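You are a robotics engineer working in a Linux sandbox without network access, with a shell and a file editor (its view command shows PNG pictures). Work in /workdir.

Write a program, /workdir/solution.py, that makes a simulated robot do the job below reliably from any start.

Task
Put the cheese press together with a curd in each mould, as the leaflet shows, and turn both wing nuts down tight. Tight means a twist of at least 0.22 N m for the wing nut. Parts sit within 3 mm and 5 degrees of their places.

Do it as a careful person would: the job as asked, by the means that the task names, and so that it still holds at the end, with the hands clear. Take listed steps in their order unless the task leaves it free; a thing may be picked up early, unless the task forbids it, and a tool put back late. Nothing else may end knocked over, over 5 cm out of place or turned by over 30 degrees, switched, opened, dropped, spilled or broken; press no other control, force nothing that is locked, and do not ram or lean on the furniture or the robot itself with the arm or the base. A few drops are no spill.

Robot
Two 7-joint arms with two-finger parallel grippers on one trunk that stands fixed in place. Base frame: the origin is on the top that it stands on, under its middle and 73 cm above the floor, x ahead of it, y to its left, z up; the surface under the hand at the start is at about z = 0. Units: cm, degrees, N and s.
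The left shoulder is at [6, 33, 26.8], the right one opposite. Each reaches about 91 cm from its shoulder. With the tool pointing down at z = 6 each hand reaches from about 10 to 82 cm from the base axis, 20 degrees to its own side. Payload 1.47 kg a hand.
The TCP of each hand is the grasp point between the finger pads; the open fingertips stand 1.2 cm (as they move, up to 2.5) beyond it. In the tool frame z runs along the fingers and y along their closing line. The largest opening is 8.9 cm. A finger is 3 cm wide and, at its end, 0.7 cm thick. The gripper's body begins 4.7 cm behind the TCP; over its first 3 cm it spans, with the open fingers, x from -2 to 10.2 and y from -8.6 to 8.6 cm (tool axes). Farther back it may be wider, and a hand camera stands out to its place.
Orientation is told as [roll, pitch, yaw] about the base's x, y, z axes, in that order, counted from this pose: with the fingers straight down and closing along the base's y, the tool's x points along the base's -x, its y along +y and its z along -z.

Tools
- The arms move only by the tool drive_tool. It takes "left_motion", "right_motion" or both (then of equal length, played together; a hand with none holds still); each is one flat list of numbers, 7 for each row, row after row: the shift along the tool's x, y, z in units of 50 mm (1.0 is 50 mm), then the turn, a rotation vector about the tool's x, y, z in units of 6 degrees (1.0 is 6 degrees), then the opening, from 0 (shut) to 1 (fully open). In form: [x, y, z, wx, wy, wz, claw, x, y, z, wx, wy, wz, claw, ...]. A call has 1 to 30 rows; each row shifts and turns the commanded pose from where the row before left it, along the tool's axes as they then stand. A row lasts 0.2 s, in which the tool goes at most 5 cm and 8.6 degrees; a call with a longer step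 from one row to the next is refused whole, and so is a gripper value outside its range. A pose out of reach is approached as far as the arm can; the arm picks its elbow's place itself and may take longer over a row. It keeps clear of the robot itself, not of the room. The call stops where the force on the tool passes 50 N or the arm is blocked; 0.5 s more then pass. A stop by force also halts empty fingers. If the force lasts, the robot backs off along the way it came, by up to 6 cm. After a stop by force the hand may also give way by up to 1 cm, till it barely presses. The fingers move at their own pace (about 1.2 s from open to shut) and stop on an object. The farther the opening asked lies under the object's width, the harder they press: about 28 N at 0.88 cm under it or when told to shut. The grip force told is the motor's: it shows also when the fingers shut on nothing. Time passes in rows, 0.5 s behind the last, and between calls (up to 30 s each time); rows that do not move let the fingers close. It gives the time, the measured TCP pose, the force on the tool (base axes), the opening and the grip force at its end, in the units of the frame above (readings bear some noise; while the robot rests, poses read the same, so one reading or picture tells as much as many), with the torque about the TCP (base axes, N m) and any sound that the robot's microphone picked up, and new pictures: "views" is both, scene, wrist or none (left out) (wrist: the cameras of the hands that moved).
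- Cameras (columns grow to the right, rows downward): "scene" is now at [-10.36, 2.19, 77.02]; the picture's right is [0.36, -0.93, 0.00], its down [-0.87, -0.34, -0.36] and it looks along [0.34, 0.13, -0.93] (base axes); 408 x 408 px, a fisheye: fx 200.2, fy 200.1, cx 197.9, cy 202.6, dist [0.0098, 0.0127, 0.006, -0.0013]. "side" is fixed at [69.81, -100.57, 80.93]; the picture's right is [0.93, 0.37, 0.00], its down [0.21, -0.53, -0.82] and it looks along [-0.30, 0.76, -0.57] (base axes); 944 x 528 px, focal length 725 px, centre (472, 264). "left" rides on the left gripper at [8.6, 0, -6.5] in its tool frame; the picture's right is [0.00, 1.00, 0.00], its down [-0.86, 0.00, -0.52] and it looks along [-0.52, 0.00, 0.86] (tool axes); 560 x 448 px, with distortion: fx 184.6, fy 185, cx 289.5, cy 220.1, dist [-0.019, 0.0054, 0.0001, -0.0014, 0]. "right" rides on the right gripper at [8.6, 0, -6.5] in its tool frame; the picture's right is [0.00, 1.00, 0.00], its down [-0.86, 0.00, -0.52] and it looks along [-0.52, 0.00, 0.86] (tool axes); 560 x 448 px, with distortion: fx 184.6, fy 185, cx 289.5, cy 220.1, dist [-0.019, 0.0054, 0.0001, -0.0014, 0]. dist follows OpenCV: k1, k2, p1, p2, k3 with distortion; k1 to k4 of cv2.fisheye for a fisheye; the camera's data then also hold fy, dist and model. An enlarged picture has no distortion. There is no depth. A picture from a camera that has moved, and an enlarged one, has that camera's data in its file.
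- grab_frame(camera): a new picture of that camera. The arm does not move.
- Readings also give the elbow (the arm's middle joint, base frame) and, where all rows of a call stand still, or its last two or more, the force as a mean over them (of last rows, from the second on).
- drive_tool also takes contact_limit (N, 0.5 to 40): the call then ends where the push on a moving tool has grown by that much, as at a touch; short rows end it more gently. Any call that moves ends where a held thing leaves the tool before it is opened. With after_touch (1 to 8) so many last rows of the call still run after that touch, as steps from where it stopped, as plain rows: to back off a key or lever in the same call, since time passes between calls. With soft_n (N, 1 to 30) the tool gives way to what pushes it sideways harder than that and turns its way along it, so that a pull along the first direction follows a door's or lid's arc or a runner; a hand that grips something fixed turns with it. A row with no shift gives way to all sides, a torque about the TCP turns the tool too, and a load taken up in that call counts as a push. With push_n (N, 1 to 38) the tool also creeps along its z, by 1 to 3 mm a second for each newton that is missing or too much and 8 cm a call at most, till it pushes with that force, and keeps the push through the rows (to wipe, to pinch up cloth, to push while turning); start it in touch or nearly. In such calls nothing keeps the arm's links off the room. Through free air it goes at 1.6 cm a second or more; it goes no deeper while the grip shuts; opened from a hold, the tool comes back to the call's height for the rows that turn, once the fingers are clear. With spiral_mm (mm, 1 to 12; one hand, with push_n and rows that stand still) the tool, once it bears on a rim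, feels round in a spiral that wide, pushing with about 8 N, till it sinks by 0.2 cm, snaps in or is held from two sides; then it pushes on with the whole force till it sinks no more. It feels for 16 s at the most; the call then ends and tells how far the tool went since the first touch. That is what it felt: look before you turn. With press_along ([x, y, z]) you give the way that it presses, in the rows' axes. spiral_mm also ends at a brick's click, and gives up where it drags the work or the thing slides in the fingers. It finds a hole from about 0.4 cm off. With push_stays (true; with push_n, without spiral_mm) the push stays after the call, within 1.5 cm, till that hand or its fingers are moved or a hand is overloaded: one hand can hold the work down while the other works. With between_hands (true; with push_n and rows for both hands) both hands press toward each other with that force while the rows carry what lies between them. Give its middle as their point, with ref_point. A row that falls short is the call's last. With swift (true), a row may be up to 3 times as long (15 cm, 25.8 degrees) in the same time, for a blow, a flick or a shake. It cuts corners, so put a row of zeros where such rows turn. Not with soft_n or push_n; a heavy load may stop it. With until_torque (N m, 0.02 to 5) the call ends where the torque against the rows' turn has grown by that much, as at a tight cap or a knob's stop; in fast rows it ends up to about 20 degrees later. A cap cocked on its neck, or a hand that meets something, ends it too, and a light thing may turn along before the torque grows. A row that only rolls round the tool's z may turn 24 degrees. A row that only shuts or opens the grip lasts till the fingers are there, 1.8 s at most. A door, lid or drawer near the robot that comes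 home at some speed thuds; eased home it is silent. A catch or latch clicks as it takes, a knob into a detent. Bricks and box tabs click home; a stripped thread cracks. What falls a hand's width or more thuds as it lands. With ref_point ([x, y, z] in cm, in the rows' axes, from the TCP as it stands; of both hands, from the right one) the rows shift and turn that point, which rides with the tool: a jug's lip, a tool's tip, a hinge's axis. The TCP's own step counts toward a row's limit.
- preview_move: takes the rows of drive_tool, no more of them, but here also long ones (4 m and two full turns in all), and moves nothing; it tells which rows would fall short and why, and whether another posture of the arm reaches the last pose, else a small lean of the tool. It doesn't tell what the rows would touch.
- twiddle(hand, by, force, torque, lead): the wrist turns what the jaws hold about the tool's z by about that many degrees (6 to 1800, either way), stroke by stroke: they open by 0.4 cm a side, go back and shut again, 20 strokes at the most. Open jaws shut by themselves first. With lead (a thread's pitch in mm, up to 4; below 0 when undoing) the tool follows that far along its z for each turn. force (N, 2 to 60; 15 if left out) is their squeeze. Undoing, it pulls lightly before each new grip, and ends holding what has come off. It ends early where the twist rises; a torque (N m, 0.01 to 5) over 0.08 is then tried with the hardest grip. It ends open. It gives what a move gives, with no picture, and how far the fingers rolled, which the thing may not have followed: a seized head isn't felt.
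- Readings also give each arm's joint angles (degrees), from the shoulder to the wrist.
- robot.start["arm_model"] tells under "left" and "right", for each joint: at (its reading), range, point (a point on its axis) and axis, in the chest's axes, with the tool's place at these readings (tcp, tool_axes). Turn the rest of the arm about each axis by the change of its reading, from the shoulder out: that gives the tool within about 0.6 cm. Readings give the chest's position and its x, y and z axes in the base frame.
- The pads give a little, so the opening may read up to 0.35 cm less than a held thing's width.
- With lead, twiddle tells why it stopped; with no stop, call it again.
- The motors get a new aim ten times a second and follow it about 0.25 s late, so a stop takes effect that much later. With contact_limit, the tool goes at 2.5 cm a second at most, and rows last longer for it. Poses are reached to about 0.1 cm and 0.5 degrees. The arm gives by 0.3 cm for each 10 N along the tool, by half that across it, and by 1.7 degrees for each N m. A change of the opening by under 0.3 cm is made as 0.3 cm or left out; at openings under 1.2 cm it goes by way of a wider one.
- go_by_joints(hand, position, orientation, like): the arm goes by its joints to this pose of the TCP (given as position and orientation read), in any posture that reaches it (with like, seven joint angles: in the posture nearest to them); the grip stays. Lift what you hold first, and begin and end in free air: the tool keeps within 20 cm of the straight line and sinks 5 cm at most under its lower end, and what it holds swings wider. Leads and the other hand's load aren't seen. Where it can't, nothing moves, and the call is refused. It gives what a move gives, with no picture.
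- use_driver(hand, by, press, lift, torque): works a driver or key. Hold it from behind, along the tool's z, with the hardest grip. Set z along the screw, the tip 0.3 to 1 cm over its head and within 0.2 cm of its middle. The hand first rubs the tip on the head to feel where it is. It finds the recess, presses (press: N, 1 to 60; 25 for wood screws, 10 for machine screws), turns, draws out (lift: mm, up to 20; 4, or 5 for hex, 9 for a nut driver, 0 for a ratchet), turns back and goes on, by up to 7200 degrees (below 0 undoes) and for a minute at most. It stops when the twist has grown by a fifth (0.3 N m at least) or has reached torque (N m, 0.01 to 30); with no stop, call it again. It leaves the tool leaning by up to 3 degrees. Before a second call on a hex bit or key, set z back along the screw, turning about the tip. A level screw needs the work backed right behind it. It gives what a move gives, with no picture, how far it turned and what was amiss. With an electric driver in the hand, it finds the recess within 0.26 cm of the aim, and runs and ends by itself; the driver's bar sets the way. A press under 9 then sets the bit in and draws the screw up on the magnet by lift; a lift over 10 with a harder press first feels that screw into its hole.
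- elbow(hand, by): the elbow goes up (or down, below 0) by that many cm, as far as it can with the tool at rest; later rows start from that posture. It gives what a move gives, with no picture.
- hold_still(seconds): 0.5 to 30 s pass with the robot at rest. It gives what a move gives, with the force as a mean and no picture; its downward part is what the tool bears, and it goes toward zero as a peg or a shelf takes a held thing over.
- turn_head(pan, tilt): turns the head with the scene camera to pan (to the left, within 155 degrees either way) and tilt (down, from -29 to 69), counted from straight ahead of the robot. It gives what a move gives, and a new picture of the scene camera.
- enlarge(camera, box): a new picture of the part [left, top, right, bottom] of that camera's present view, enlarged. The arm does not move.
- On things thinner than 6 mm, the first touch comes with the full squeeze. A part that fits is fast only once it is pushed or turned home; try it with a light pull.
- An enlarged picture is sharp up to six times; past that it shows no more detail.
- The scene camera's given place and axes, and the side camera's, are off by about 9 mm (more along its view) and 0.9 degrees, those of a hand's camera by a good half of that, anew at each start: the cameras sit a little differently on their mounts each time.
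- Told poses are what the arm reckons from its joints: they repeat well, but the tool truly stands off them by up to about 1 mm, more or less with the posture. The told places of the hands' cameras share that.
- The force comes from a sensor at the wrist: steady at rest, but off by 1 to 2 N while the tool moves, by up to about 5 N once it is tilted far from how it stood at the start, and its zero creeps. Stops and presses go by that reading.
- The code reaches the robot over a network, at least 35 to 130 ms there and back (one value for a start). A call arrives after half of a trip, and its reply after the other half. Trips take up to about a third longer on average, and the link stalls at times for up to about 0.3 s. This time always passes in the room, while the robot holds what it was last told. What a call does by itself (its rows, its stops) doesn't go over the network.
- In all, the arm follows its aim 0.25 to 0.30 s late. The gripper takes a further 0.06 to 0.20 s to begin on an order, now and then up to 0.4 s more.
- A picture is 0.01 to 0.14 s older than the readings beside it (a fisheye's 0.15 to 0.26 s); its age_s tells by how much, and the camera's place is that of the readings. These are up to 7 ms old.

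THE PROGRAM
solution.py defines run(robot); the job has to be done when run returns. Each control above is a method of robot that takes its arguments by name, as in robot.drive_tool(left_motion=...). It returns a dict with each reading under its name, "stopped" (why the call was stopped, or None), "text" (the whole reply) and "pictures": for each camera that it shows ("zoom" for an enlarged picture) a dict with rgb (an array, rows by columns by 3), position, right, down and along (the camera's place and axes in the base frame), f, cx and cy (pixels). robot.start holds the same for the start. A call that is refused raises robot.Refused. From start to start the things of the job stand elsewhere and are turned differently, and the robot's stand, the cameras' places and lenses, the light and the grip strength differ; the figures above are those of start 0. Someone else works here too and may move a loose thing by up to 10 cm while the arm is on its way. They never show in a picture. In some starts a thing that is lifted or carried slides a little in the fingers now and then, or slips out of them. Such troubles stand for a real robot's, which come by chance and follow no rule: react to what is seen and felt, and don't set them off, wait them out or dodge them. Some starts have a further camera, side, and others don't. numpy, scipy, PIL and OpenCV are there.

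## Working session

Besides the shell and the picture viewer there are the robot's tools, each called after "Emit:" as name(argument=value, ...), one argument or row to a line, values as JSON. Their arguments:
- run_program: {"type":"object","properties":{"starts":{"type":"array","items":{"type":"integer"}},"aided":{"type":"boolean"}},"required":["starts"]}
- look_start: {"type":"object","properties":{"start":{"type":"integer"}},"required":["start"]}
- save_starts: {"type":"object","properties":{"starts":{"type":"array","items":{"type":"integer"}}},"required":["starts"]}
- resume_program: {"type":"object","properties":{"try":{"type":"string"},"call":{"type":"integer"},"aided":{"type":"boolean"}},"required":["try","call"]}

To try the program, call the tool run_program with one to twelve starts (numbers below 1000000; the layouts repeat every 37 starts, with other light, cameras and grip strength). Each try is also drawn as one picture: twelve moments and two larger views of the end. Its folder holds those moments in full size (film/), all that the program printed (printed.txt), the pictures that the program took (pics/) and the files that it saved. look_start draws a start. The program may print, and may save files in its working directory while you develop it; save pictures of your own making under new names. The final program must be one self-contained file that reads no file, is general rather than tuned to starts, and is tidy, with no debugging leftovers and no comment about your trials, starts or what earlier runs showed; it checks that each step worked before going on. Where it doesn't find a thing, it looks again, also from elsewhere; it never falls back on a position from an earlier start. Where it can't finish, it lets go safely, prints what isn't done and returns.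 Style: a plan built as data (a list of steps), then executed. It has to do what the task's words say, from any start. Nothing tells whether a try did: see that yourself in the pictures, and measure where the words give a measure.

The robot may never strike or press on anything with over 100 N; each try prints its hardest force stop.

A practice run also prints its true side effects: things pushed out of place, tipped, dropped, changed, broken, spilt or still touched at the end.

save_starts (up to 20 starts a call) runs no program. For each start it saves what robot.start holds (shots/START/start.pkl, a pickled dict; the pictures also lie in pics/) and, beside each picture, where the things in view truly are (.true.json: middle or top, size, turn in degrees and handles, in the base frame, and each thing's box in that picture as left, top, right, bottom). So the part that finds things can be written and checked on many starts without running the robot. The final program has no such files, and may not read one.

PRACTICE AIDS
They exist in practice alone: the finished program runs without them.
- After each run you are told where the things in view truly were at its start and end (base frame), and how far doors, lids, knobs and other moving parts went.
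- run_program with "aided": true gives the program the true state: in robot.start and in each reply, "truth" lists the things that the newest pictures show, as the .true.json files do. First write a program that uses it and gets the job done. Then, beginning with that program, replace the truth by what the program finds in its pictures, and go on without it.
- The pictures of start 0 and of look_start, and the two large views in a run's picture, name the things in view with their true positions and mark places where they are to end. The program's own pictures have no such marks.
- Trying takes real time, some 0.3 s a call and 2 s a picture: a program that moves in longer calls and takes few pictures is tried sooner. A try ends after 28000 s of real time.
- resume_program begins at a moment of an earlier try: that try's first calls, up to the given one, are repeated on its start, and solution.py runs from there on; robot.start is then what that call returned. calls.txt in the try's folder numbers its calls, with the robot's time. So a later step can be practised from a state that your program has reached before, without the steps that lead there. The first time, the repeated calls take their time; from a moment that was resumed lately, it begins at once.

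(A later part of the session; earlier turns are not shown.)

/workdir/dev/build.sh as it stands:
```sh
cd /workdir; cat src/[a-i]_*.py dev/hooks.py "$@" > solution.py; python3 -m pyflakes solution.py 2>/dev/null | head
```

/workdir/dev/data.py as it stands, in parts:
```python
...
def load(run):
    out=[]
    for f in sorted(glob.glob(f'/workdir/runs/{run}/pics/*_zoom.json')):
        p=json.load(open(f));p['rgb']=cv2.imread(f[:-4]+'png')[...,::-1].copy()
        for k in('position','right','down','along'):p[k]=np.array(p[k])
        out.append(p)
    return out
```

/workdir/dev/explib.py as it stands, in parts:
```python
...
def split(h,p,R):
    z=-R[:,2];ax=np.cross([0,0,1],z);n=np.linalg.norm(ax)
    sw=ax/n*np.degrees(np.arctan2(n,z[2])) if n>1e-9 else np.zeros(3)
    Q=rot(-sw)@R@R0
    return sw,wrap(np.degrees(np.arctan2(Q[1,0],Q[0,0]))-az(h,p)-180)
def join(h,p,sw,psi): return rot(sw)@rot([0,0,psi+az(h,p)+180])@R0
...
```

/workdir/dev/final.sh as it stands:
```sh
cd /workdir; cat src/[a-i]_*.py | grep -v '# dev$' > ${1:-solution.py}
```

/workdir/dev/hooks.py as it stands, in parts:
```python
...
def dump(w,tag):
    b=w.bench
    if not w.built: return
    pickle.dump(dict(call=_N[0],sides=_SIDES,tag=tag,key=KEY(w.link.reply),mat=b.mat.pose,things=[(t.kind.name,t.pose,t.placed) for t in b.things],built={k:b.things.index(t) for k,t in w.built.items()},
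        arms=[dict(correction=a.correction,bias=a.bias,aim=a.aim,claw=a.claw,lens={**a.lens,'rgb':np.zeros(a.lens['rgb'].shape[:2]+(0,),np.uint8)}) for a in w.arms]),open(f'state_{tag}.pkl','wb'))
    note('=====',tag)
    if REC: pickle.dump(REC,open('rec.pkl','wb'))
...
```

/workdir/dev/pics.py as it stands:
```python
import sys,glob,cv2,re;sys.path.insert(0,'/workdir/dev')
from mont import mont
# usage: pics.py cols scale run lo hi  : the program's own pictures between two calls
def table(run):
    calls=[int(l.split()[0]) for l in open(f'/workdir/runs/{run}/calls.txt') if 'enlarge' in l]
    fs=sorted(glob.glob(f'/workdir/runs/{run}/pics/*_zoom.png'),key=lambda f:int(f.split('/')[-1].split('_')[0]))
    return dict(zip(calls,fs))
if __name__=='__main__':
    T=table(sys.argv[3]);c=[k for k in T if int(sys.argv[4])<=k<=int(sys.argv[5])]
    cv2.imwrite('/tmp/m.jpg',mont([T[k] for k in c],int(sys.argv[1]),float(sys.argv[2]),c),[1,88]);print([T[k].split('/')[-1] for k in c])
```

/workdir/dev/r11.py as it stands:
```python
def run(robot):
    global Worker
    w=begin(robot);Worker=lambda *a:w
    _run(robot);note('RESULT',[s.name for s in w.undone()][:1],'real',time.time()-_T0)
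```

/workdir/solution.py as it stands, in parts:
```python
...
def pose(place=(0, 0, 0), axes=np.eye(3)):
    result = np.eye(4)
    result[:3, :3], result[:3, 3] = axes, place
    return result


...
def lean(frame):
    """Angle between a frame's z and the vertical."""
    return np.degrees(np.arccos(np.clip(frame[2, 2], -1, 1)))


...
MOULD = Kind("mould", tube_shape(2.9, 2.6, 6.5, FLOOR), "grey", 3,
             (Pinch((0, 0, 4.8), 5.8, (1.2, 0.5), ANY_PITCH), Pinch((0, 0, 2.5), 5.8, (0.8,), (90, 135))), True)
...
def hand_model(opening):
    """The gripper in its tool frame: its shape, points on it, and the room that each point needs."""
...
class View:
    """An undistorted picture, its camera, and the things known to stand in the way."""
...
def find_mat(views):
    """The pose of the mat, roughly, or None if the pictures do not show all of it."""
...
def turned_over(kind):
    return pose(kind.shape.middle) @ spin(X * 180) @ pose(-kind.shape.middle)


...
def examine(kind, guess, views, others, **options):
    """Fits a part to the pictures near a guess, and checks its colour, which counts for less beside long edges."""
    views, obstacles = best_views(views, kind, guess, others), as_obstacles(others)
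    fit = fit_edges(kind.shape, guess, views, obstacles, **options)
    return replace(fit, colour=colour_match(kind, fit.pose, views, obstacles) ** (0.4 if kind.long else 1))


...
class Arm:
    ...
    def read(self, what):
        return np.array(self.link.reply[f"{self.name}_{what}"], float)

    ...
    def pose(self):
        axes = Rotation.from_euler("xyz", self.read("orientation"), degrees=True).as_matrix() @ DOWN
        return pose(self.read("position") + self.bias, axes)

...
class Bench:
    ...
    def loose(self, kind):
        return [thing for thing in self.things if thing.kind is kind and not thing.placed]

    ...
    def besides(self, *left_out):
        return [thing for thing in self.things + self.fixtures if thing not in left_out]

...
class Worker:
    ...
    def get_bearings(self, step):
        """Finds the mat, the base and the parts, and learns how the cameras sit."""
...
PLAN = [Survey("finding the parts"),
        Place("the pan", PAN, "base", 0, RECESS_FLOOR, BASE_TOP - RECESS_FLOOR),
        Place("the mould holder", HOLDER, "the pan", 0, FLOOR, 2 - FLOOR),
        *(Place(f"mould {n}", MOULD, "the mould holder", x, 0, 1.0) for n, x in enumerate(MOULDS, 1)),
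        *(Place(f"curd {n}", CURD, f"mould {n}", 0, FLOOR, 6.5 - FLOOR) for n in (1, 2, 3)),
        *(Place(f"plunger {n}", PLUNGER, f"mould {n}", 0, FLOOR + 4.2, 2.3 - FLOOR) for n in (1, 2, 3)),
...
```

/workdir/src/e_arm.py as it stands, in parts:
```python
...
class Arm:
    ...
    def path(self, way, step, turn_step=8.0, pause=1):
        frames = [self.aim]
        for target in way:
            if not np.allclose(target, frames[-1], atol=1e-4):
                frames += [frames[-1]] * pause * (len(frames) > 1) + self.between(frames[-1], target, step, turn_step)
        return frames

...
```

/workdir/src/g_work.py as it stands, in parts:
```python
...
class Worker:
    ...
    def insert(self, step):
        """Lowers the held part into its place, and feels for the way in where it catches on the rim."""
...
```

View /tmp/m.jpg

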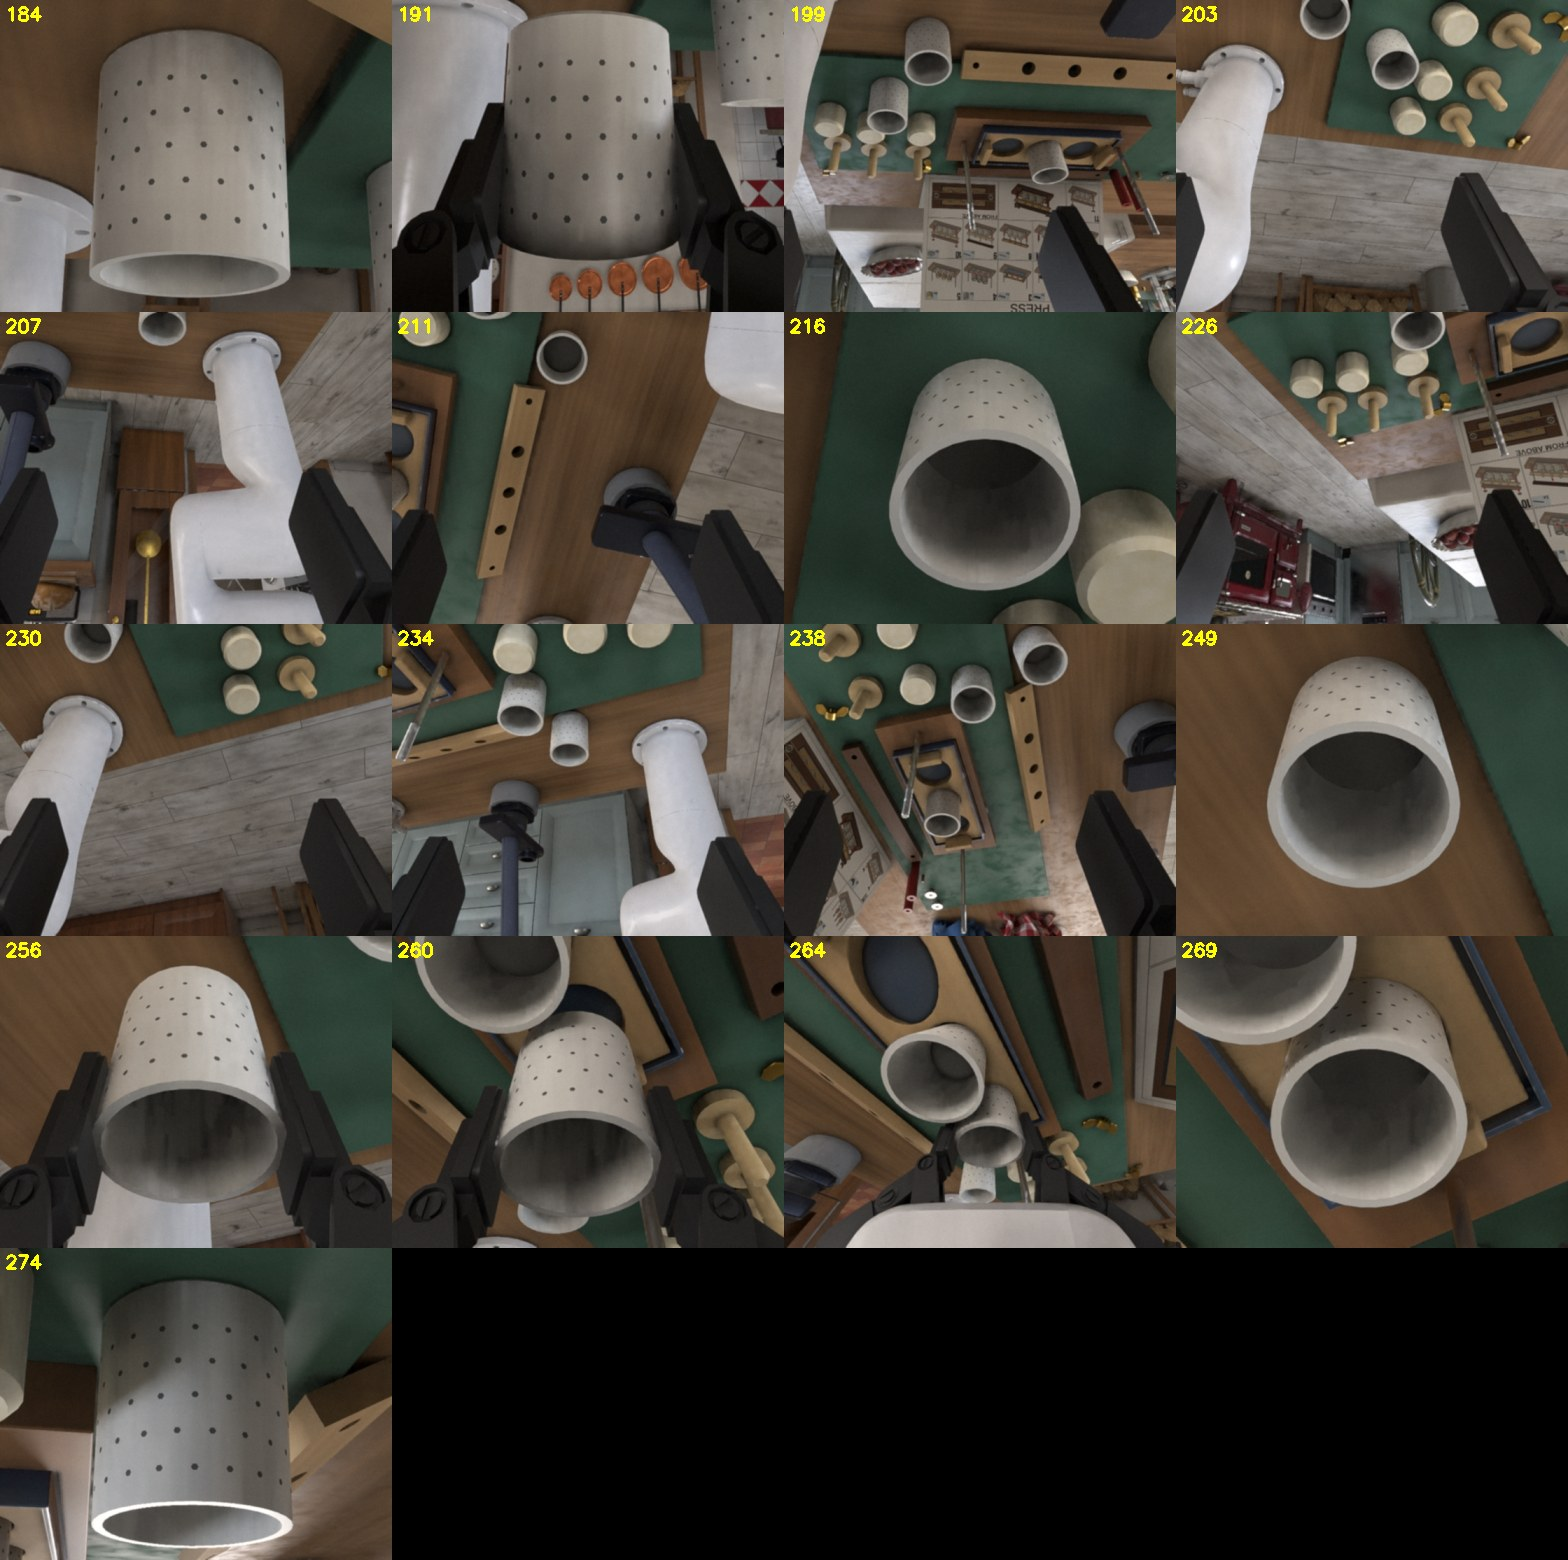

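```bash
cd /workdir; cat src/d_find.py | sed -n 1,270p; cat > /tmp/l.py <<'E'
import sys,json;sys.path.insert(0,'dev')
from pics import table
for k,f in list(table('052_start80').items())[:26]: print(k,json.load(open(f[:-4]+'.json'))['position'],json.load(open(f[:-4]+'.json'))['f'])
E
python3 /tmp/l.py
```

```text
# ---------------------------------------------------------------- finding things

# Colours as seen beside the mat's green: log red/green, log blue/green and log brightness, with their spreads.
COLOURS = {"green": ((0, 0, 0), (0.08, 0.06, 0.4)),
           "table": ((0.58, -0.16, 0.14), (0.05, 0.07, 0.22)),
           "brown": ((0.63, -0.15, 0.13), (0.05, 0.07, 0.22)),
           "dark": ((0.58, -0.06, -0.3), (0.08, 0.07, 0.3)),
           "pale": ((0.49, -0.14, 0.58), (0.05, 0.06, 0.33)),
           "cream": ((0.36, 0.04, 0.75), (0.05, 0.05, 0.35)),
           "grey": ((0.33, 0.14, 0.6), (0.05, 0.05, 0.5)),
           "blue": ((0.1, 0.35, 0), (0.14, 0.11, 0.6)),
           "red": ((1.15, 0.03, -0.4), (0.27, 0.15, 0.5)),
           "brass": ((0.58, -0.7, 0.1), (0.13, 0.27, 0.7))}


@dataclass(eq=False)
class Thing:
    kind: Kind
    pose: np.ndarray
    placed: bool = False

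    @property
    def middle(self):
        return carry(self.pose, self.kind.shape.middle)

    def distance(self, points):
        return self.kind.shape.distance(carry(inverse(self.pose), points))


def as_obstacles(things):
    return [(thing.kind.shape, thing.pose, 0.08) for thing in things]


def is_green(rgb):
    red, green, blue = np.moveaxis(rgb.astype(np.float32), -1, 0)
    return (green > 1.18 * red + 2) & (green > 1.02 * blue)


def colour_shares(view):
    """For each colour, how surely (0 to 255) each pixel has it; and under "edge", how surely an edge runs there."""
    if view.shares is None:
        rgb = cv2.GaussianBlur(view.rgb, (0, 0), 0.8).astype(np.float32)
        green = is_green(rgb)
        mat = np.median(rgb[green], axis=0) if green.mean() > 0.01 else rgb.mean() * np.array([0.5, 0.72, 0.6])
        logs = np.log((rgb + 4) / (mat + 4))
        features = np.stack([logs[..., 0] - logs[..., 1], logs[..., 2] - logs[..., 1], logs[..., 1]], -1)
        odds = {name: (1 + (((features - np.float32(mean)) / np.float32(spread)) ** 2).sum(-1) / 4) ** -3.5
                for name, (mean, spread) in COLOURS.items()}
        best = np.max(list(odds.values()), axis=0) + 1e-3
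        view.shares = {name: np.uint8(255.9 * odds[name] / best) for name in odds}
        slope = sum(cv2.Sobel(view.tone, cv2.CV_32F, *way, scale=1 / TONE_SCALE) ** 2
                    for way in ((1, 0), (0, 1))).sum(-1)
        view.shares["edge"] = np.uint8(255.9 * cv2.GaussianBlur(slope / (slope + 25), (0, 0), 1.0))
    return view.shares


def find_mat(views):
    """The pose of the mat, roughly, or None if the pictures do not show all of it."""
    grid = np.stack(np.meshgrid(np.arange(0, 85, 0.5), np.arange(-100, 100, 0.5), MAT_TOP, indexing="ij"), -1)[:, :, 0]
    green = np.any([is_green(cv2.remap(cv2.GaussianBlur(view.rgb, (0, 0), 1), np.float32(view.project(grid)[0]),
                                       None, cv2.INTER_LINEAR)) for view in views], axis=0)
    green = ndimage.binary_opening(green)
    labels, count = ndimage.label(ndimage.binary_dilation(green, iterations=8))
    if count == 0:
        return None
    green &= labels == 1 + np.argmax(ndimage.sum(green, labels, range(1, count + 1)))
    middle, sides, angle = cv2.minAreaRect(np.float32(grid[green][:, :2]))
    if np.abs(np.sort(sides)[::-1] / 2 - MAT_HALF).max() > 3:
        return None
    return pose((*middle, 0), turn(Z * ((angle + 90 * (sides[1] > sides[0])) % 180)))


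def floor_under(mat, points):
    return MAT_TOP * (np.abs(carry(inverse(mat.pose), points)[..., :2]) < MAT_HALF).all(-1)


class Hull:
    """A box of space that tells, for each colour, how well all pictures agree on that colour at each place."""

    CELL = 0.4

    def __init__(self, views, low, high, colours, things=()):
        self.low = np.asarray(low, float)
        axes = [np.arange(a, b, self.CELL, dtype=np.float32) for a, b in zip(low, high)]
        self.places = np.stack(np.meshgrid(*axes, indexing="ij"), -1)
        flat = self.places.reshape(len(axes[0]), -1, 3)
        colours = {*colours, "edge"}
        sums = {colour: np.zeros(flat.shape[:2], np.float32) for colour in colours}
        counts = np.full(flat.shape[:2], 0.7, np.float32)
        for view in views:
            pixels = np.array([np.float32(view.project(row)[0]) for row in flat])
            clear = np.ones(view.rgb.shape[:2], np.float32)
            for shape, frame, _ in [*view.hand, *as_obstacles(things)]:
                for solid in shape.solids:
                    outline = np.clip(view.project(carry(frame, solid.corners))[0], -3000, 3000)
                    cv2.fillConvexPoly(clear, cv2.convexHull(np.int32(outline)), 0.15 * (frame is not view.tool))
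            counts += cv2.remap(clear, pixels, None, cv2.INTER_NEAREST)
            for colour in colours:
                evidence = clear * np.log1p(np.float32(colour_shares(view)[colour]) / 32) / np.log(9)
                sums[colour] += cv2.remap(np.float32(evidence), pixels, None, cv2.INTER_LINEAR)
        self.volumes = {colour: np.pad((sums.pop(colour) / counts).reshape(self.places.shape[:3])[1:-1, 1:-1, :-1] ** 2,
                                       ((1, 1), (1, 1), (0, 1))) for colour in colours}
        for thing in things:
            self.carve(thing)

    def cells(self, points):
        return tuple(np.clip(np.rint((points[..., k] - self.low[k]) / self.CELL).astype(int), 0, size - 1)
                     for k, size in enumerate(self.places.shape[:3]))

    def carve(self, thing, colours=None):
        """Forgets what a thing accounts for."""
        corners = carry(thing.pose, thing.kind.shape.corners)
        low, high = self.cells(corners.min(0) - 0.6), self.cells(corners.max(0) + 0.6)
        region = tuple(slice(a, b + 1) for a, b in zip(low, high))
        taken = thing.distance(self.places[region]) < 0.5
        for colour in self.volumes.keys() - {"edge"} if colours is None else colours:
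            self.volumes[colour][region][taken] = 0

    def guesses(self, kind, mat, random):
        """Poses in which a part would fill its colour well: bred from many ways for it to stand or lie."""
        volume, shape = self.volumes[kind.colour], kind.shape
        inner, outer, rim = (points - shape.middle for points in shape.probes)
        edges = self.volumes["edge"] * ndimage.maximum_filter(volume, 3)
        radii = np.sqrt((inner ** 2).sum(1).mean() - (inner ** 2).mean(0)) + 0.3

        def spread(points, places, axes):
            return places[:, None] + points @ axes.transpose(0, 2, 1)

        def settle(places, axes, share):
            low = spread(rim, places, axes)
            height = (low[..., 2] - floor_under(mat, low)).min(1)
            return places - np.outer(height * ((random.random(len(places)) < share) | (height < 0)), Z)

        def merit(places, axes):
            return (volume[self.cells(spread(inner, places, axes))].mean(1)
                    - 0.8 * volume[self.cells(spread(outer, places, axes))].mean(1)
                    + 2 * edges[self.cells(spread(rim, places, axes))].mean(1))

        count = 5000
        contrast = np.maximum(volume - ndimage.uniform_filter(volume, (25, 25, 1)), 0)
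        weights = (contrast ** 3 * ndimage.maximum_filter(edges, 5)).ravel().astype(float) + 1e-15
        seeds = self.places.reshape(-1, 3)[random.choice(len(weights), count, p=weights / weights.sum())]
        axes = (turn(np.outer(random.uniform(0, 360, count), Z))
                @ turn(np.outer(random.choice([0, 0, 0, 0, 20, -20, 90, 90, 110, 180], count), X)))
        places = settle(seeds - np.einsum("nij,nj->ni", axes, random.choice(inner, count)), axes, 0.7)
        merits = np.concatenate(list(map(merit, np.split(places, 5), np.split(axes, 5))))
        for step in (1.5, 1.2, 1.0, 0.8, 0.6, 0.5, 0.4, 0.3, 0.25, 0.2):
            order = np.argsort(-merits)
            niches = np.c_[np.floor(places[order] / 4), np.rint(axes[order, :, 2])]
            best = order[np.sort(np.unique(niches, axis=0, return_index=True)[1])[:round(10 + 40 * step)]]
            parents = np.repeat(best, 30)
            sway = random.normal(0, step, (len(parents), 3)) * (random.random((len(parents), 3)) < 0.4)
            new_axes = axes[parents] @ turn(np.degrees(sway / radii))
            shifts = random.normal(0, step, (len(parents), 3)) * [0.7, 0.7, 0.4]
            new_places = settle(places[parents] + shifts, new_axes, 0.5)
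            places, axes = np.r_[places[best], new_places], np.r_[axes[best], new_axes]
            merits = np.r_[merits[best], merit(new_places, new_axes)]
        chosen = []
        for k in np.argsort(-merits)[:400]:
            new = all(np.linalg.norm(places[k] - places[j]) > 2 or axes[k, :, 2] @ axes[j, :, 2] < 0.85 for j in chosen)
            if new and merits[k] > max(0.06, 0.6 * merits.max()):
                chosen.append(k)
        return [pose(places[k], axes[k]) @ pose(-shape.middle) for k in chosen[:6]]


def colour_match(kind, frame, views, obstacles):
    """The share of a part's visible surface that has its colour, if it stands so."""
    points, shares = carry(frame, kind.shape.probes[0]), [[0.5]]
    for view in views:
        columns, rows = np.rint(view.project(points[view.open_to(points, obstacles)])[0]).astype(int).T
        shares.append(np.sqrt((colour_shares(view)[kind.colour][rows, columns] + 0.3) / 255.3))
    return float(np.concatenate(shares).mean())


def turned_over(kind):
    return pose(kind.shape.middle) @ spin(X * 180) @ pose(-kind.shape.middle)


def height_above_floor(kind, frame, mat):
    rim = carry(frame, np.r_[kind.shape.corners, kind.shape.probes[2]])
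    return (rim[:, 2] - floor_under(mat, rim)).min()


def tidy(kind, frame, mat):
    """A measured pose made exact: right way up if the part has no top, upright and resting if it nearly is."""
    middle = kind.shape.middle
    if kind.flips and lean(frame) > 90:
        frame = frame @ turned_over(kind)
    if lean(frame) < 4 and abs(frame[2, 0]) * kind.shape.reach < 0.25:
        frame = pose(carry(frame, middle), turn(swing(frame[:3, 2], Z)) @ frame[:3, :3]) @ pose(-middle)
    height = height_above_floor(kind, frame, mat)
    return pose(-Z * height * (abs(height) < 0.35)) @ frame


def in_sight(views, point):
    """Whether at least two pictures take in a point."""
    return sum(view.inside(view.project(point)[0], 10) for view in views) > 1


def best_views(views, kind, frame, others):
    """The pictures that show a part best, all by one hand: the two arms differ by a millimetre or two."""
    if len(views) < 2:
        return views
    points, obstacles = carry(frame, kind.shape.probes[2]), as_obstacles(others)
    worth = {view: view.open_to(points, obstacles).mean() / np.sum((view.eye - points.mean(0)) ** 2) for view in views}
    ranked = sorted(filter(worth.get, views), key=worth.get, reverse=True)
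    by_hand = [[view for view in ranked if view.side == side][:6] for side in (-1, 1)]
    return max(by_hand, key=lambda group: sum(map(worth.get, group)))


def examine(kind, guess, views, others, **options):
    """Fits a part to the pictures near a guess, and checks its colour, which counts for less beside long edges."""
    views, obstacles = best_views(views, kind, guess, others), as_obstacles(others)
    fit = fit_edges(kind.shape, guess, views, obstacles, **options)
    return replace(fit, colour=colour_match(kind, fit.pose, views, obstacles) ** (0.4 if kind.long else 1))


def best_fit(kind, guesses, views, others, **options):
    """Tries guesses, the likeliest first, until one fits the same pictures well."""
    best, views = None, best_views(views, kind, guesses[0], others)
    for guess in guesses:
        fit = examine(kind, guess, views, others, **options)
        if best is None or fit.close_trust > best.close_trust + 0.05:
            best = fit
        if best.support > (0.82 if kind.long else 0.75) or best.count < 30:
            break
    return best


def slid(kind, frame, least=1):
    """A long part's pose shifted along its length: most of its edges would look the same there."""
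    return [frame @ pose(X * way * distance) for distance in np.arange(least, 11) for way in (1, -1) if kind.long]


def could_rest(thing, mat, others):
    """Whether a thing can lie so: not in the table or in another thing, nor high in the air."""
    body = carry(thing.pose, thing.kind.shape.probes[0])
    gaps = np.array([other.distance(body) for other in others])
    height = height_above_floor(thing.kind, thing.pose, mat)
    borne = height < 3 or any(other.kind.colour and gap.min() < 1 for other, gap in zip(others, gaps))
    return height > -1.2 and borne and (gaps < 0).mean(1).max() < 0.1


def detect(kind, count, hull, views, mat, known):
    """Up to count more things of a kind, besides the known ones."""
    random, found = np.random.default_rng(len(known)), []
    for _ in range(count + 3):
        guesses = hull.guesses(kind, mat, random)
        if kind is MOULD:
            guesses += [guess @ turned_over(kind) for guess in guesses if lean(guess) > 60]
        rated = [examine(kind, guess, views, known + found, reach=0.8) for guess in guesses]
        DEBUG(kind, rated, guesses)  # dev
        before = len(found)
        for fit in sorted(rated, key=lambda fit: (0.3 - fit.trust) * fit.count):
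            thing = Thing(kind, tidy(kind, fit.pose, mat))
            if len(found) < count and fit.trust > 0.52 and could_rest(thing, mat, known + found):
                found.append(thing)
                hull.carve(thing)
        if len(found) == count or not guesses:
            break
        if len(found) == before:
            hull.carve(Thing(kind, guesses[0]), [kind.colour])
    return found
3 [25.34, 18.99, 41.86] 323.6
7 [36.41, -10.42, 40.55] 326.9
13 [40.18, 14.93, 54.61] 184.7
17 [14.61, 16.2, 35.14] 385.5
21 [38.96, 20.44, 41.91] 331.1
25 [60.54, 32.45, 35.17] 359.9
29 [39.27, 44.93, 41.95] 337.0
33 [14.84, 49.63, 35.12] 388.3
37 [32.68, 29.76, 35.04] 399.2
41 [47.76, 4.68, 41.94] 364.2
45 [32.03, -22.04, 34.97] 331.8
49 [21.64, 5.07, 41.89] 338.1
57 [11.17, -14.4, 35.03] 309.5
61 [35.68, -12.38, 41.88] 320.2
65 [59.45, -18.47, 35.0] 329.3
69 [42.09, -35.91, 41.95] 365.8
73 [19.83, -46.43, 35.15] 334.6
77 [35.45, -22.25, 35.19] 402.9
81 [47.59, 4.19, 41.98] 378.3
85 [30.32, 23.02, 39.06] 350.0
89 [21.78, 1.04, 41.89] 337.6
98 [40.18, 12.64, 25.19] 315.8
102 [31.1, 43.2, 19.67] 294.2
109 [30.95, 43.31, 15.96] 219.1
113 [40.36, 12.75, 16.23] 215.6
120 [40.41, 12.72, 21.63] 292.6
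```

```bash
cd /workdir; cat src/c_fit.py; sed -n 1,60p src/b_kit.py
```

```text
# ---------------------------------------------------------------- pictures

TONE_SCALE = 1000


class View:
    """An undistorted picture, its camera, and the things known to stand in the way."""

    def __init__(self, picture, correction, side):
        left, _, right = np.linalg.svd(np.array([picture[k] for k in ("right", "down", "along")]).T)
        self.told = pose(picture["position"], left @ right)
        self.rgb, self.side = picture["rgb"], side
        self.focal, self.centre = picture["f"], np.array([picture["cx"], picture["cy"]]) - 0.5
        self.tone = np.uint16(TONE_SCALE * cv2.GaussianBlur(np.sqrt(np.float32(self.rgb) + 8), (0, 0), 0.7))
        self.tool, self.hand, self.shares = self.told @ inverse(CAMERA), [], None
        self.correct(correction)

    def correct(self, correction):
        self.frame = self.told @ correction
        self.eye = self.frame[:3, 3]

    def project(self, points):
        local = (points - self.eye) @ self.frame[:3, :3]
        depth = np.maximum(local[..., 2], 1e-3)
        return local[..., :2] / depth[..., None] * self.focal + self.centre, depth

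    def inside(self, pixels, margin=2):
        return ((pixels >= margin) & (pixels <= np.array(self.rgb.shape[1::-1]) - 1 - margin)).all(-1)

    def open_to(self, points, obstacles):
        """Which points are in the picture and hidden by none of the (shape, pose, growth) obstacles."""
        free = self.inside(self.project(points)[0])
        for shape, frame, grow in [*self.hand, *obstacles]:
            to_middle = carry(frame, shape.middle) - self.eye
            rays = unit(points - self.eye)
            near = free & (np.linalg.norm(np.cross(rays, to_middle), axis=1) < shape.reach + 0.5)
            if near.any():
                back = inverse(frame)
                free[near] = ~shape.hides(carry(back, points[near]), carry(back, self.eye), grow)
        return free

    def edges_across(self, pixels, normals, reach):
        """The three strongest edges within reach pixels of each point: offsets and strengths."""
        step = max(0.7, reach / 14)
        offsets = np.arange(-np.ceil(reach / step) - 2, np.ceil(reach / step) + 3) * step
        line = pixels[:, None] + offsets[:, None] * normals[:, None]
        along = (normals[:, ::-1] * [1, -1])[:, None] * max(1.2, step)
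        profile = sum(1.0 * cv2.remap(self.tone, np.float32(line + k * along), None, cv2.INTER_LINEAR,
                                      borderMode=cv2.BORDER_REPLICATE) for k in (-1, 0, 1)) / (3 * TONE_SCALE)
        slope = np.linalg.norm(profile[:, 2:] - profile[:, :-2], axis=2)
        before, peak, after = slope[:, :-2], slope[:, 1:-1], slope[:, 2:]
        strength = np.where((peak > before) & (peak >= after), peak, 0)
        place = offsets[2:-2] + step * (after - before) / np.maximum(2 * (2 * peak - before - after), 1e-6)
        best = np.argsort(-strength, axis=1)[:, :3]
        return np.take_along_axis(place, best, 1), np.take_along_axis(strength, best, 1)


def match_edges(shape, frame, views, obstacles, reach):
    """For each visible edge point: it, the direction across its edge, the size of a pixel there, its say
    (less where edges crowd in the picture), and the distances to the picture's edges nearby with their strengths."""
    found = []
    for view in views:
        points = carry(frame, shape.outline(carry(inverse(frame), view.eye)))
        seen = view.open_to(points, [(shape, frame, -0.03), *obstacles])
        if seen.sum() < 4:
            continue
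        points, tangents = points[seen], shape.tangents[seen] @ frame[:3, :3].T
        pixels, depth = view.project(points)
        normals = unit(view.project(points + 0.01 * tangents)[0] - pixels)[:, ::-1] * [1, -1]
        size = depth / view.focal
        across = np.c_[normals, -((pixels - view.centre) * normals).sum(1) / view.focal] @ view.frame[:3, :3].T
        offsets, strengths = view.edges_across(pixels, normals, max(2.5, reach / np.median(size)))
        apart = cdist(pixels, pixels, "sqeuclidean") * (size[:, None] / (0.4 * shape.step)) ** 2
        say = 1.1 / np.exp(-0.5 * np.minimum(apart, 30, dtype=np.float32)).sum(1)
        found.append((points, across, size, say, offsets * size[:, None], strengths))
    return [np.concatenate(column) for column in zip(*found)]


@dataclass
class Fit:
    pose: np.ndarray
    support: float          # the share of the visible edges that were found
    count: int              # the number of visible edge points
    colour: float = 1.0     # the share of the visible surface that has the right colour

    @property
    def trust(self):
        return self.support * self.colour * min(1, self.count / 30)

    @property
    def close_trust(self):
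        """The same from close by, where the hand's shadow dulls the colours."""
        return self.support * self.colour ** 0.4 * min(1, self.count / 20)


def fit_edges(shape, frame, views, obstacles=(), play=(2, 2, 2, 20, 20, 20), axes=np.eye(3), pivot=None, reach=0.6):
    """Moves a shape until its edges lie on those of the pictures.

    play is how far it is expected to shift (cm) and turn (degrees) along and about axes through its point pivot.
    """
    start, basis, pivot = frame, np.kron(np.eye(2), axes), shape.middle if pivot is None else pivot
    stiffness = basis @ np.diag(1 / np.r_[play[:3], np.radians(play[3:])] ** 2) @ basis.T
    support, count = 0.0, 0
    for width in [w for w in (2, 1.2, 0.8, 0.6, 0.4, 0.3) if w <= reach] + [0.2, 0.12]:
        matches = match_edges(shape, frame, views, obstacles, width)
        if not matches:
            return Fit(start, 0.0, 0)
        points, across, size, say, offsets, strengths = matches
        middle = carry(frame, pivot)
        slopes = np.c_[across, np.cross(points - middle, across)]
        gone = np.r_[middle - carry(start, pivot), np.radians(turn_vector(frame[:3, :3] @ start[:3, :3].T))]
        trust = strengths ** 2 / (strengths ** 2 + 0.35 ** 2)
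        step = np.zeros(6)
        for spread in np.linspace(0.6, 0.3, 6) * width:
            misses = offsets - (slopes @ step)[:, None]
            weights = trust * np.sqrt(strengths) * np.exp(-0.5 * (misses / np.hypot(spread, 0.5 * size)[:, None]) ** 2)
            weights = weights * (say / (weights.sum(1) + 0.3) / (0.06 ** 2 + (1.5 * size) ** 2))[:, None]
            step = np.linalg.solve(slopes.T * weights.sum(1) @ slopes + stiffness,
                                   slopes.T @ (weights * offsets).sum(1) - stiffness @ gone)
        frame = pose(middle + step[:3], turn(np.degrees(step[3:]))) @ pose(-middle) @ frame
        close = np.abs(offsets - (slopes @ step)[:, None]) < np.hypot(0.05, 0.8 * size)[:, None]
        support, count = np.average((trust * close).max(1), weights=say), round(say.sum())
    return Fit(frame, support, count)


def find_fingers(view):
    """Where in its own frame a hand's camera sees the middle between the open fingers, or None."""
    view.hand = []
    shifts = itertools.product(np.arange(-1.4, 1.5, 0.7), np.arange(-1.2, 1.3, 0.6), (-1.3, 0, 1.3))
    fits = [fit_edges(FINGER_ENDS, view.tool @ pose(shift), [view], play=(1, 1, 1, 0.5, 0.5, 0.5)) for shift in shifts]
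    fit = max(fits, key=lambda fit: fit.support)
    note("fingers", differences(np.array([view.tool, fit.pose]))[0], fit.support, fit.count)  # dev
    return carry(inverse(view.frame) @ fit.pose, FINGER_ENDS.middle) if fit.support > 0.8 else None


def calibrate(views, fingers):
    """How a hand's camera truly sits, from where it sees the fingers and from the features its pictures share."""
    def mount(values):
        if fingers is None:
            return pose(values[:3], turn(values[3:]))
        return pose(carry(inverse(CAMERA), FINGER_ENDS.middle), turn(values[3:])) @ pose(-fingers)

    sift, matcher = cv2.SIFT_create(900, contrastThreshold=0.008, enable_precise_upscale=True), cv2.BFMatcher()
    features = []
    for view in views:
        keys, descriptors = sift.detectAndCompute(cv2.cvtColor(view.rgb, cv2.COLOR_RGB2GRAY), None)
        rays = np.c_[(np.array([key.pt for key in keys]) - view.centre) / view.focal, np.ones(len(keys))]
        above_hand = rays[:, 1] < 0.16
        features.append((unit(rays[above_hand]), descriptors[above_hand]))
    pairs = [(i, j, features[i][0][best.queryIdx], features[j][0][best.trainIdx])
             for i, j in itertools.combinations(range(len(views)), 2)
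             for best, second in matcher.knnMatch(features[i][1], features[j][1], k=2)
             if best.distance < 0.75 * second.distance]
    if len(pairs) < 40:
        return mount(np.zeros(6))
    first, second, first_rays, second_rays = map(np.array, zip(*pairs))
    told = np.array([view.told for view in views])

    def misses(values, kept, spread):
        frames = told @ mount(values)
        baseline = frames[second, :3, 3] - frames[first, :3, 3]
        ray_a = np.einsum("nij,nj->ni", frames[first, :3, :3], first_rays)
        ray_b = np.einsum("nij,nj->ni", frames[second, :3, :3], second_rays)
        plane_a, plane_b = np.cross(baseline, ray_a), np.cross(baseline, ray_b)
        pixels = (plane_a * ray_b).sum(1) / np.sqrt((plane_a ** 2 + plane_b ** 2).sum(1)) * views[0].focal
        return np.r_[pixels[kept] / spread, values / 0.6]

    values, everything = np.zeros(6), np.ones(len(pairs), bool)
    for limit in (10, 4, 2, 1.2):
        kept = np.abs(misses(values, everything, 1)[:-6]) < limit
        values = least_squares(misses, values, args=(kept, limit / 4), loss="cauchy").x
    return mount(values)


# ---------------------------------------------------------------- the kit and the hand
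# A part's origin is the middle of its underside; its x runs along its length.

RODS, MOULDS = (-14.2, 14.2), (0.0, -6.7, 6.7)
BASE_TOP, RECESS_FLOOR, ROD_TOP = 2.55, 2.1, 18.45
PLAIN_TIP = 1.1         # how far a nut slides onto a rod before the thread takes it
LEAD = 0.125            # how far it goes down in one turn
HUB = 1.72              # the diameter of a nut's hub
WING_LAG = 21           # by how much the wings trail the pads that hold the hub
ROUND_THE_WINGS = 5.8   # the opening at which the fingers pass round a nut
FLOOR = 0.4             # thickness of the pan's and the moulds' floors
STEMS_TOP = RECESS_FLOOR + 2 * FLOOR + 4.2 + 7.2
NUT_SEAT = STEMS_TOP + 1.8 + 0.5
MAT_HALF, MAT_TOP = (43, 16), 1.0
DOWN = np.diag([-1.0, 1.0, -1.0])
FULL_OPENING = 8.9


def slab(half_x, half_y, height, holes=()):
    return box((-half_x, half_x), (-half_y, half_y), (0, height), holes)


def base_shape():
    recess = box((-11.9, 11.9), (-5.17, 5.17), (RECESS_FLOOR, 4))
    return Shape([slab(16.5, 6.5, BASE_TOP, [recess]), *(drum(0.4, BASE_TOP, ROD_TOP - 0.1, x) for x in RODS)],
                 [rectangle(16.5, 6.5, BASE_TOP), rectangle(16.5, 6.5, 0), rectangle(11.9, 5.17, BASE_TOP)],
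                 [(radius, z, x) for x in RODS for radius, z in ((0.3, ROD_TOP), (0.4, ROD_TOP - 0.15))],
                 [(0.4, 8, ROD_TOP - 0.15, x) for x in RODS])


def pan_shape():
    return Shape([slab(11.75, 5, 2, [box((-11.45, 11.45), (-4.7, 4.7), (FLOOR, 3))])],
                 [rectangle(11.75, 5, 2), rectangle(11.75, 5, 0), rectangle(11.45, 4.7, 2)])


def holder_shape():
    tabs = (-10.68, 10.68)
    return Shape([slab(11.25, 4.5, 1, [drum(3, -1, 2, x) for x in MOULDS]),
                  *(box((x - 0.45, x + 0.45), (-2.5, 2.5), (1, 3.4)) for x in tabs)],
                 [rectangle(11.25, 4.5, 1), rectangle(11.25, 4.5, 0), *(rectangle(0.4, 2.45, 3.3, x) for x in tabs)],
                 [(3, z, x) for x in MOULDS for z in (0, 1)])


def bar_shape(half_width, height, holes):
    return Shape([slab(16, half_width, height, [drum(radius, -1, height + 1, x) for radius, x in holes])],
                 [rectangle(16, half_width, z) for z in (0, height)],
                 [(radius, z, x) for radius, x in holes for z in (0, height)])


def tube_shape(radius, bore, height, floor=-1.0, step=0.4):
    rings = [(radius, 0, 0), (radius, height, 0), (bore, height, 0)] + [(bore, 0, 0)] * (floor < 0)
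    return Shape([drum(radius, 0, height, 0, [drum(bore, floor, height + 1)])], [], rings,
                 [(radius, 0, height, 0)], step)


def curd_shape(flattened=1.0):
    profile = (2, 0.02), (2.35, 0.4), (2.35, 3.8), (2, 4.18)
    rings = [circle(radius, z, count=32) * [1, flattened, 1] for radius, z in profile]
```

```bash
cd /workdir; bash dev/build.sh dev/r11.py; cp solution.py /tmp/devsol.py; bash dev/final.sh; cat > dev/redo.py <<'E'
# replays the perception of a run of the final build from its own pictures
import sys,glob,json;sys.path.insert(0,'/workdir/dev')
exec(compile(''.join(open(f).read() for f in sorted(glob.glob('/workdir/src/[a-i]_*.py'))+['/workdir/dev/hooks.py']),'s','exec'))
from pics import table
def note(*a): print(*[f'{x:.2f}' if isinstance(x,(float,np.floating)) else x for x in a])
def SHOW(*a): pass
class R: pass
def vw(f,arm,opening=8.9):
    c=json.load(open(f[:-4]+'.json'));c['rgb']=cv2.imread(f)[...,::-1].copy();v=View(c,arm.correction,arm.side);v.hand=[(hand_model(opening)[0],v.tool,.12)];return v
def redo(run,mat,left,right):
    T=table(run);r=R();r.start=pickle.load(open(f'/workdir/shots/{int(run.split("start")[1])%37}/start.pkl','rb'));w=Worker(r,PLAN);L,Rr=w.arms;K=list(T)
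    for a in w.arms:
        a.reaches=lambda *way,a=a: all(map(a.may_reach,way));a.move=a.grip=lambda *x,**k:None
    w.park=lambda a:None
    f=iter([vw(T[K[0]],L),vw(T[K[1]],Rr)]);w.close_look=lambda *a,**k:next(f)
    w.find_the_mat=lambda:find_mat([vw(T[k],L) for k in mat])
    V=[vw(T[k],L) for k in K if left[0]<=k<=left[1]]+[vw(T[k],Rr) for k in K if right[0]<=k<=right[1]];w.survey=lambda:V
    w.get_bearings(PLAN[0]);return w,T,V
E
cat > /tmp/a.py <<'E'
exec(open('/workdir/dev/redo.py').read())
w,T,V=redo('052_start80',[13],(17,49),(57,89))
pickle.dump(dict(corr=[a.correction for a in w.arms],mat=w.bench.mat.pose,things=[(t.kind.name,t.pose,t.placed) for t in w.bench.things]),open('/tmp/s80.pkl','wb'))
for t in w.bench.loose(MOULD):
    for fr in (t.pose,t.pose@turned_over(MOULD)):
        f=examine(MOULD,fr,V,w.bench.besides(t),reach=0.8);print(t.middle,round(lean(f.pose)),f.support,f.colour,f.count,(f.trust-.3)*f.count)
E
cd /tmp; time python3 /tmp/a.py 2>&1 | grep -i "mould \|things\|Error\|^\[\|File" | cut -c1-900
```

```text
things [('base', [35.4, 3.9, 10.2], 0)]
  detect mould holder (0.87 n1575 [39 34  1] 0) (0.65 n1369 [39 28  1] 0) (0.54 n1555 [39 41  1] 0) (0.34 n1643 [38 34  4] 161)
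  detect mould (0.61 n414 [ 22 -35   8] 179) (0.55 n534 [ 22 -35   1] 1) (0.55 n534 [ 22 -35   1] 1) (0.46 n621 [ 16 -19   0] 1)
  detect mould (0.52 n477 [ 16 -19   7] 178) (0.47 n621 [ 16 -19   0] 1) (0.46 n621 [ 16 -19   0] 1) (0.45 n594 [ 26 -23   1] 2)
  detect mould (0.45 n594 [ 26 -23   1] 2) (0.45 n593 [ 26 -23   1] 2) (0.44 n458 [ 26 -23   8] 177) (0.27 n436 [ 27 -24   7] 118)
  detect mould (0.47 n589 [ 26 -23   1] 1) (0.42 n333 [ 16 -19   0] 2) (0.41 n594 [ 26 -23   1] 2) (0.22 n458 [ 24 -24   6] 98)
  detect mould (0.59 n287 [ 22 -35   8] 178) (0.47 n380 [ 22 -35   1] 2) (0.45 n594 [ 26 -23   1] 2) (0.44 n458 [ 26 -23   8] 177)
  detect mould (0.46 n594 [ 26 -23   1] 2) (0.43 n458 [ 26 -23   8] 177) (0.25 n412 [ 22 -35   2] 10) (0.18 n330 [ 21 -36   7] 113)
things [('pan', [25.9, 34.4, 2.0], 0), ('mould holder', [38.7, 34.4, 2.7], 0), ('guide bar', [19.5, 3.1, 1.6], 28), ('press bar', [47.3, 6.6, 1.9], 0), ('mould', [22.2, -34.8, 4.3], 0), ('mould', [15.8, -19.0, 3.4], 178), ('curd', [31.7, -32.9, 3.1], 0), ('spacer', [50.3, 30.1, 5.0], 0), ('spacer', [47.9, 25.4, 5.0], 0), ('washer', [47.9, 37.4, 2.0], 0), ('washer', [47.9, 42.9, 2.0], 0)]
  recheck mould holder False 0.89 0.97 1574
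  recheck mould False 0.56 0.99 533
  recheck mould False 0.58 0.96 476
  detect mould (0.46 n594 [ 26 -23   1] 2) (0.45 n594 [ 26 -23   1] 2) (0.42 n458 [ 26 -23   8] 177) (0.27 n434 [ 25 -23   7] 141)
  detect mould (0.46 n594 [ 26 -23   1] 1) (0.40 n586 [ 26 -23   2] 2) (0.38 n455 [ 26 -23   8] 177) (0.24 n580 [ 26 -23   2] 13)
  detect mould (0.46 n593 [ 26 -23   1] 2) (0.44 n457 [ 26 -23   8] 177) (0.34 n590 [ 26 -23   2] 3) (0.20 n259 [ 53 -46   6] 125)
  detect mould (0.17 n339 [ 24 -46   6] 128) (0.17 n354 [ 41 -46   6] 125) (0.17 n322 [ 44 -46   6] 127) (0.16 n359 [ 29 -46   6] 131)
things [('pan', [25.9, 34.4, 2.0], 0), ('mould holder', [38.7, 34.4, 2.7], 0), ('guide bar', [19.5, 3.1, 1.6], 28), ('press bar', [47.3, 6.6, 1.9], 0), ('mould', [22.2, -34.8, 4.3], 0), ('mould', [15.8, -19.1, 3.4], 177), ('curd', [31.7, -32.9, 3.1], 0), ('spacer', [50.3, 30.1, 5.0], 0), ('spacer', [47.9, 25.4, 5.0], 0), ('washer', [47.9, 37.4, 2.0], 0), ('washer', [47.9, 42.9, 2.0], 0)]
[ 22.23 -34.81   4.25] 1 0.5548946157161434 0.9880808548577937 534 132.58191849899194
[ 22.23 -34.81   4.25] 179 0.6095861773032125 0.987589668605532 414 125.0366984833686
[ 15.8 -19.1   3.4] 177 0.5404218963962121 0.9625279474347124 476 104.8014810550219
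[ 15.8 -19.1   3.4] 1 0.49356888668745097 0.9542082581443666 621 106.17082224461812
real	0m50.081s
user	0m50.935s
sys	0m0.605s
```

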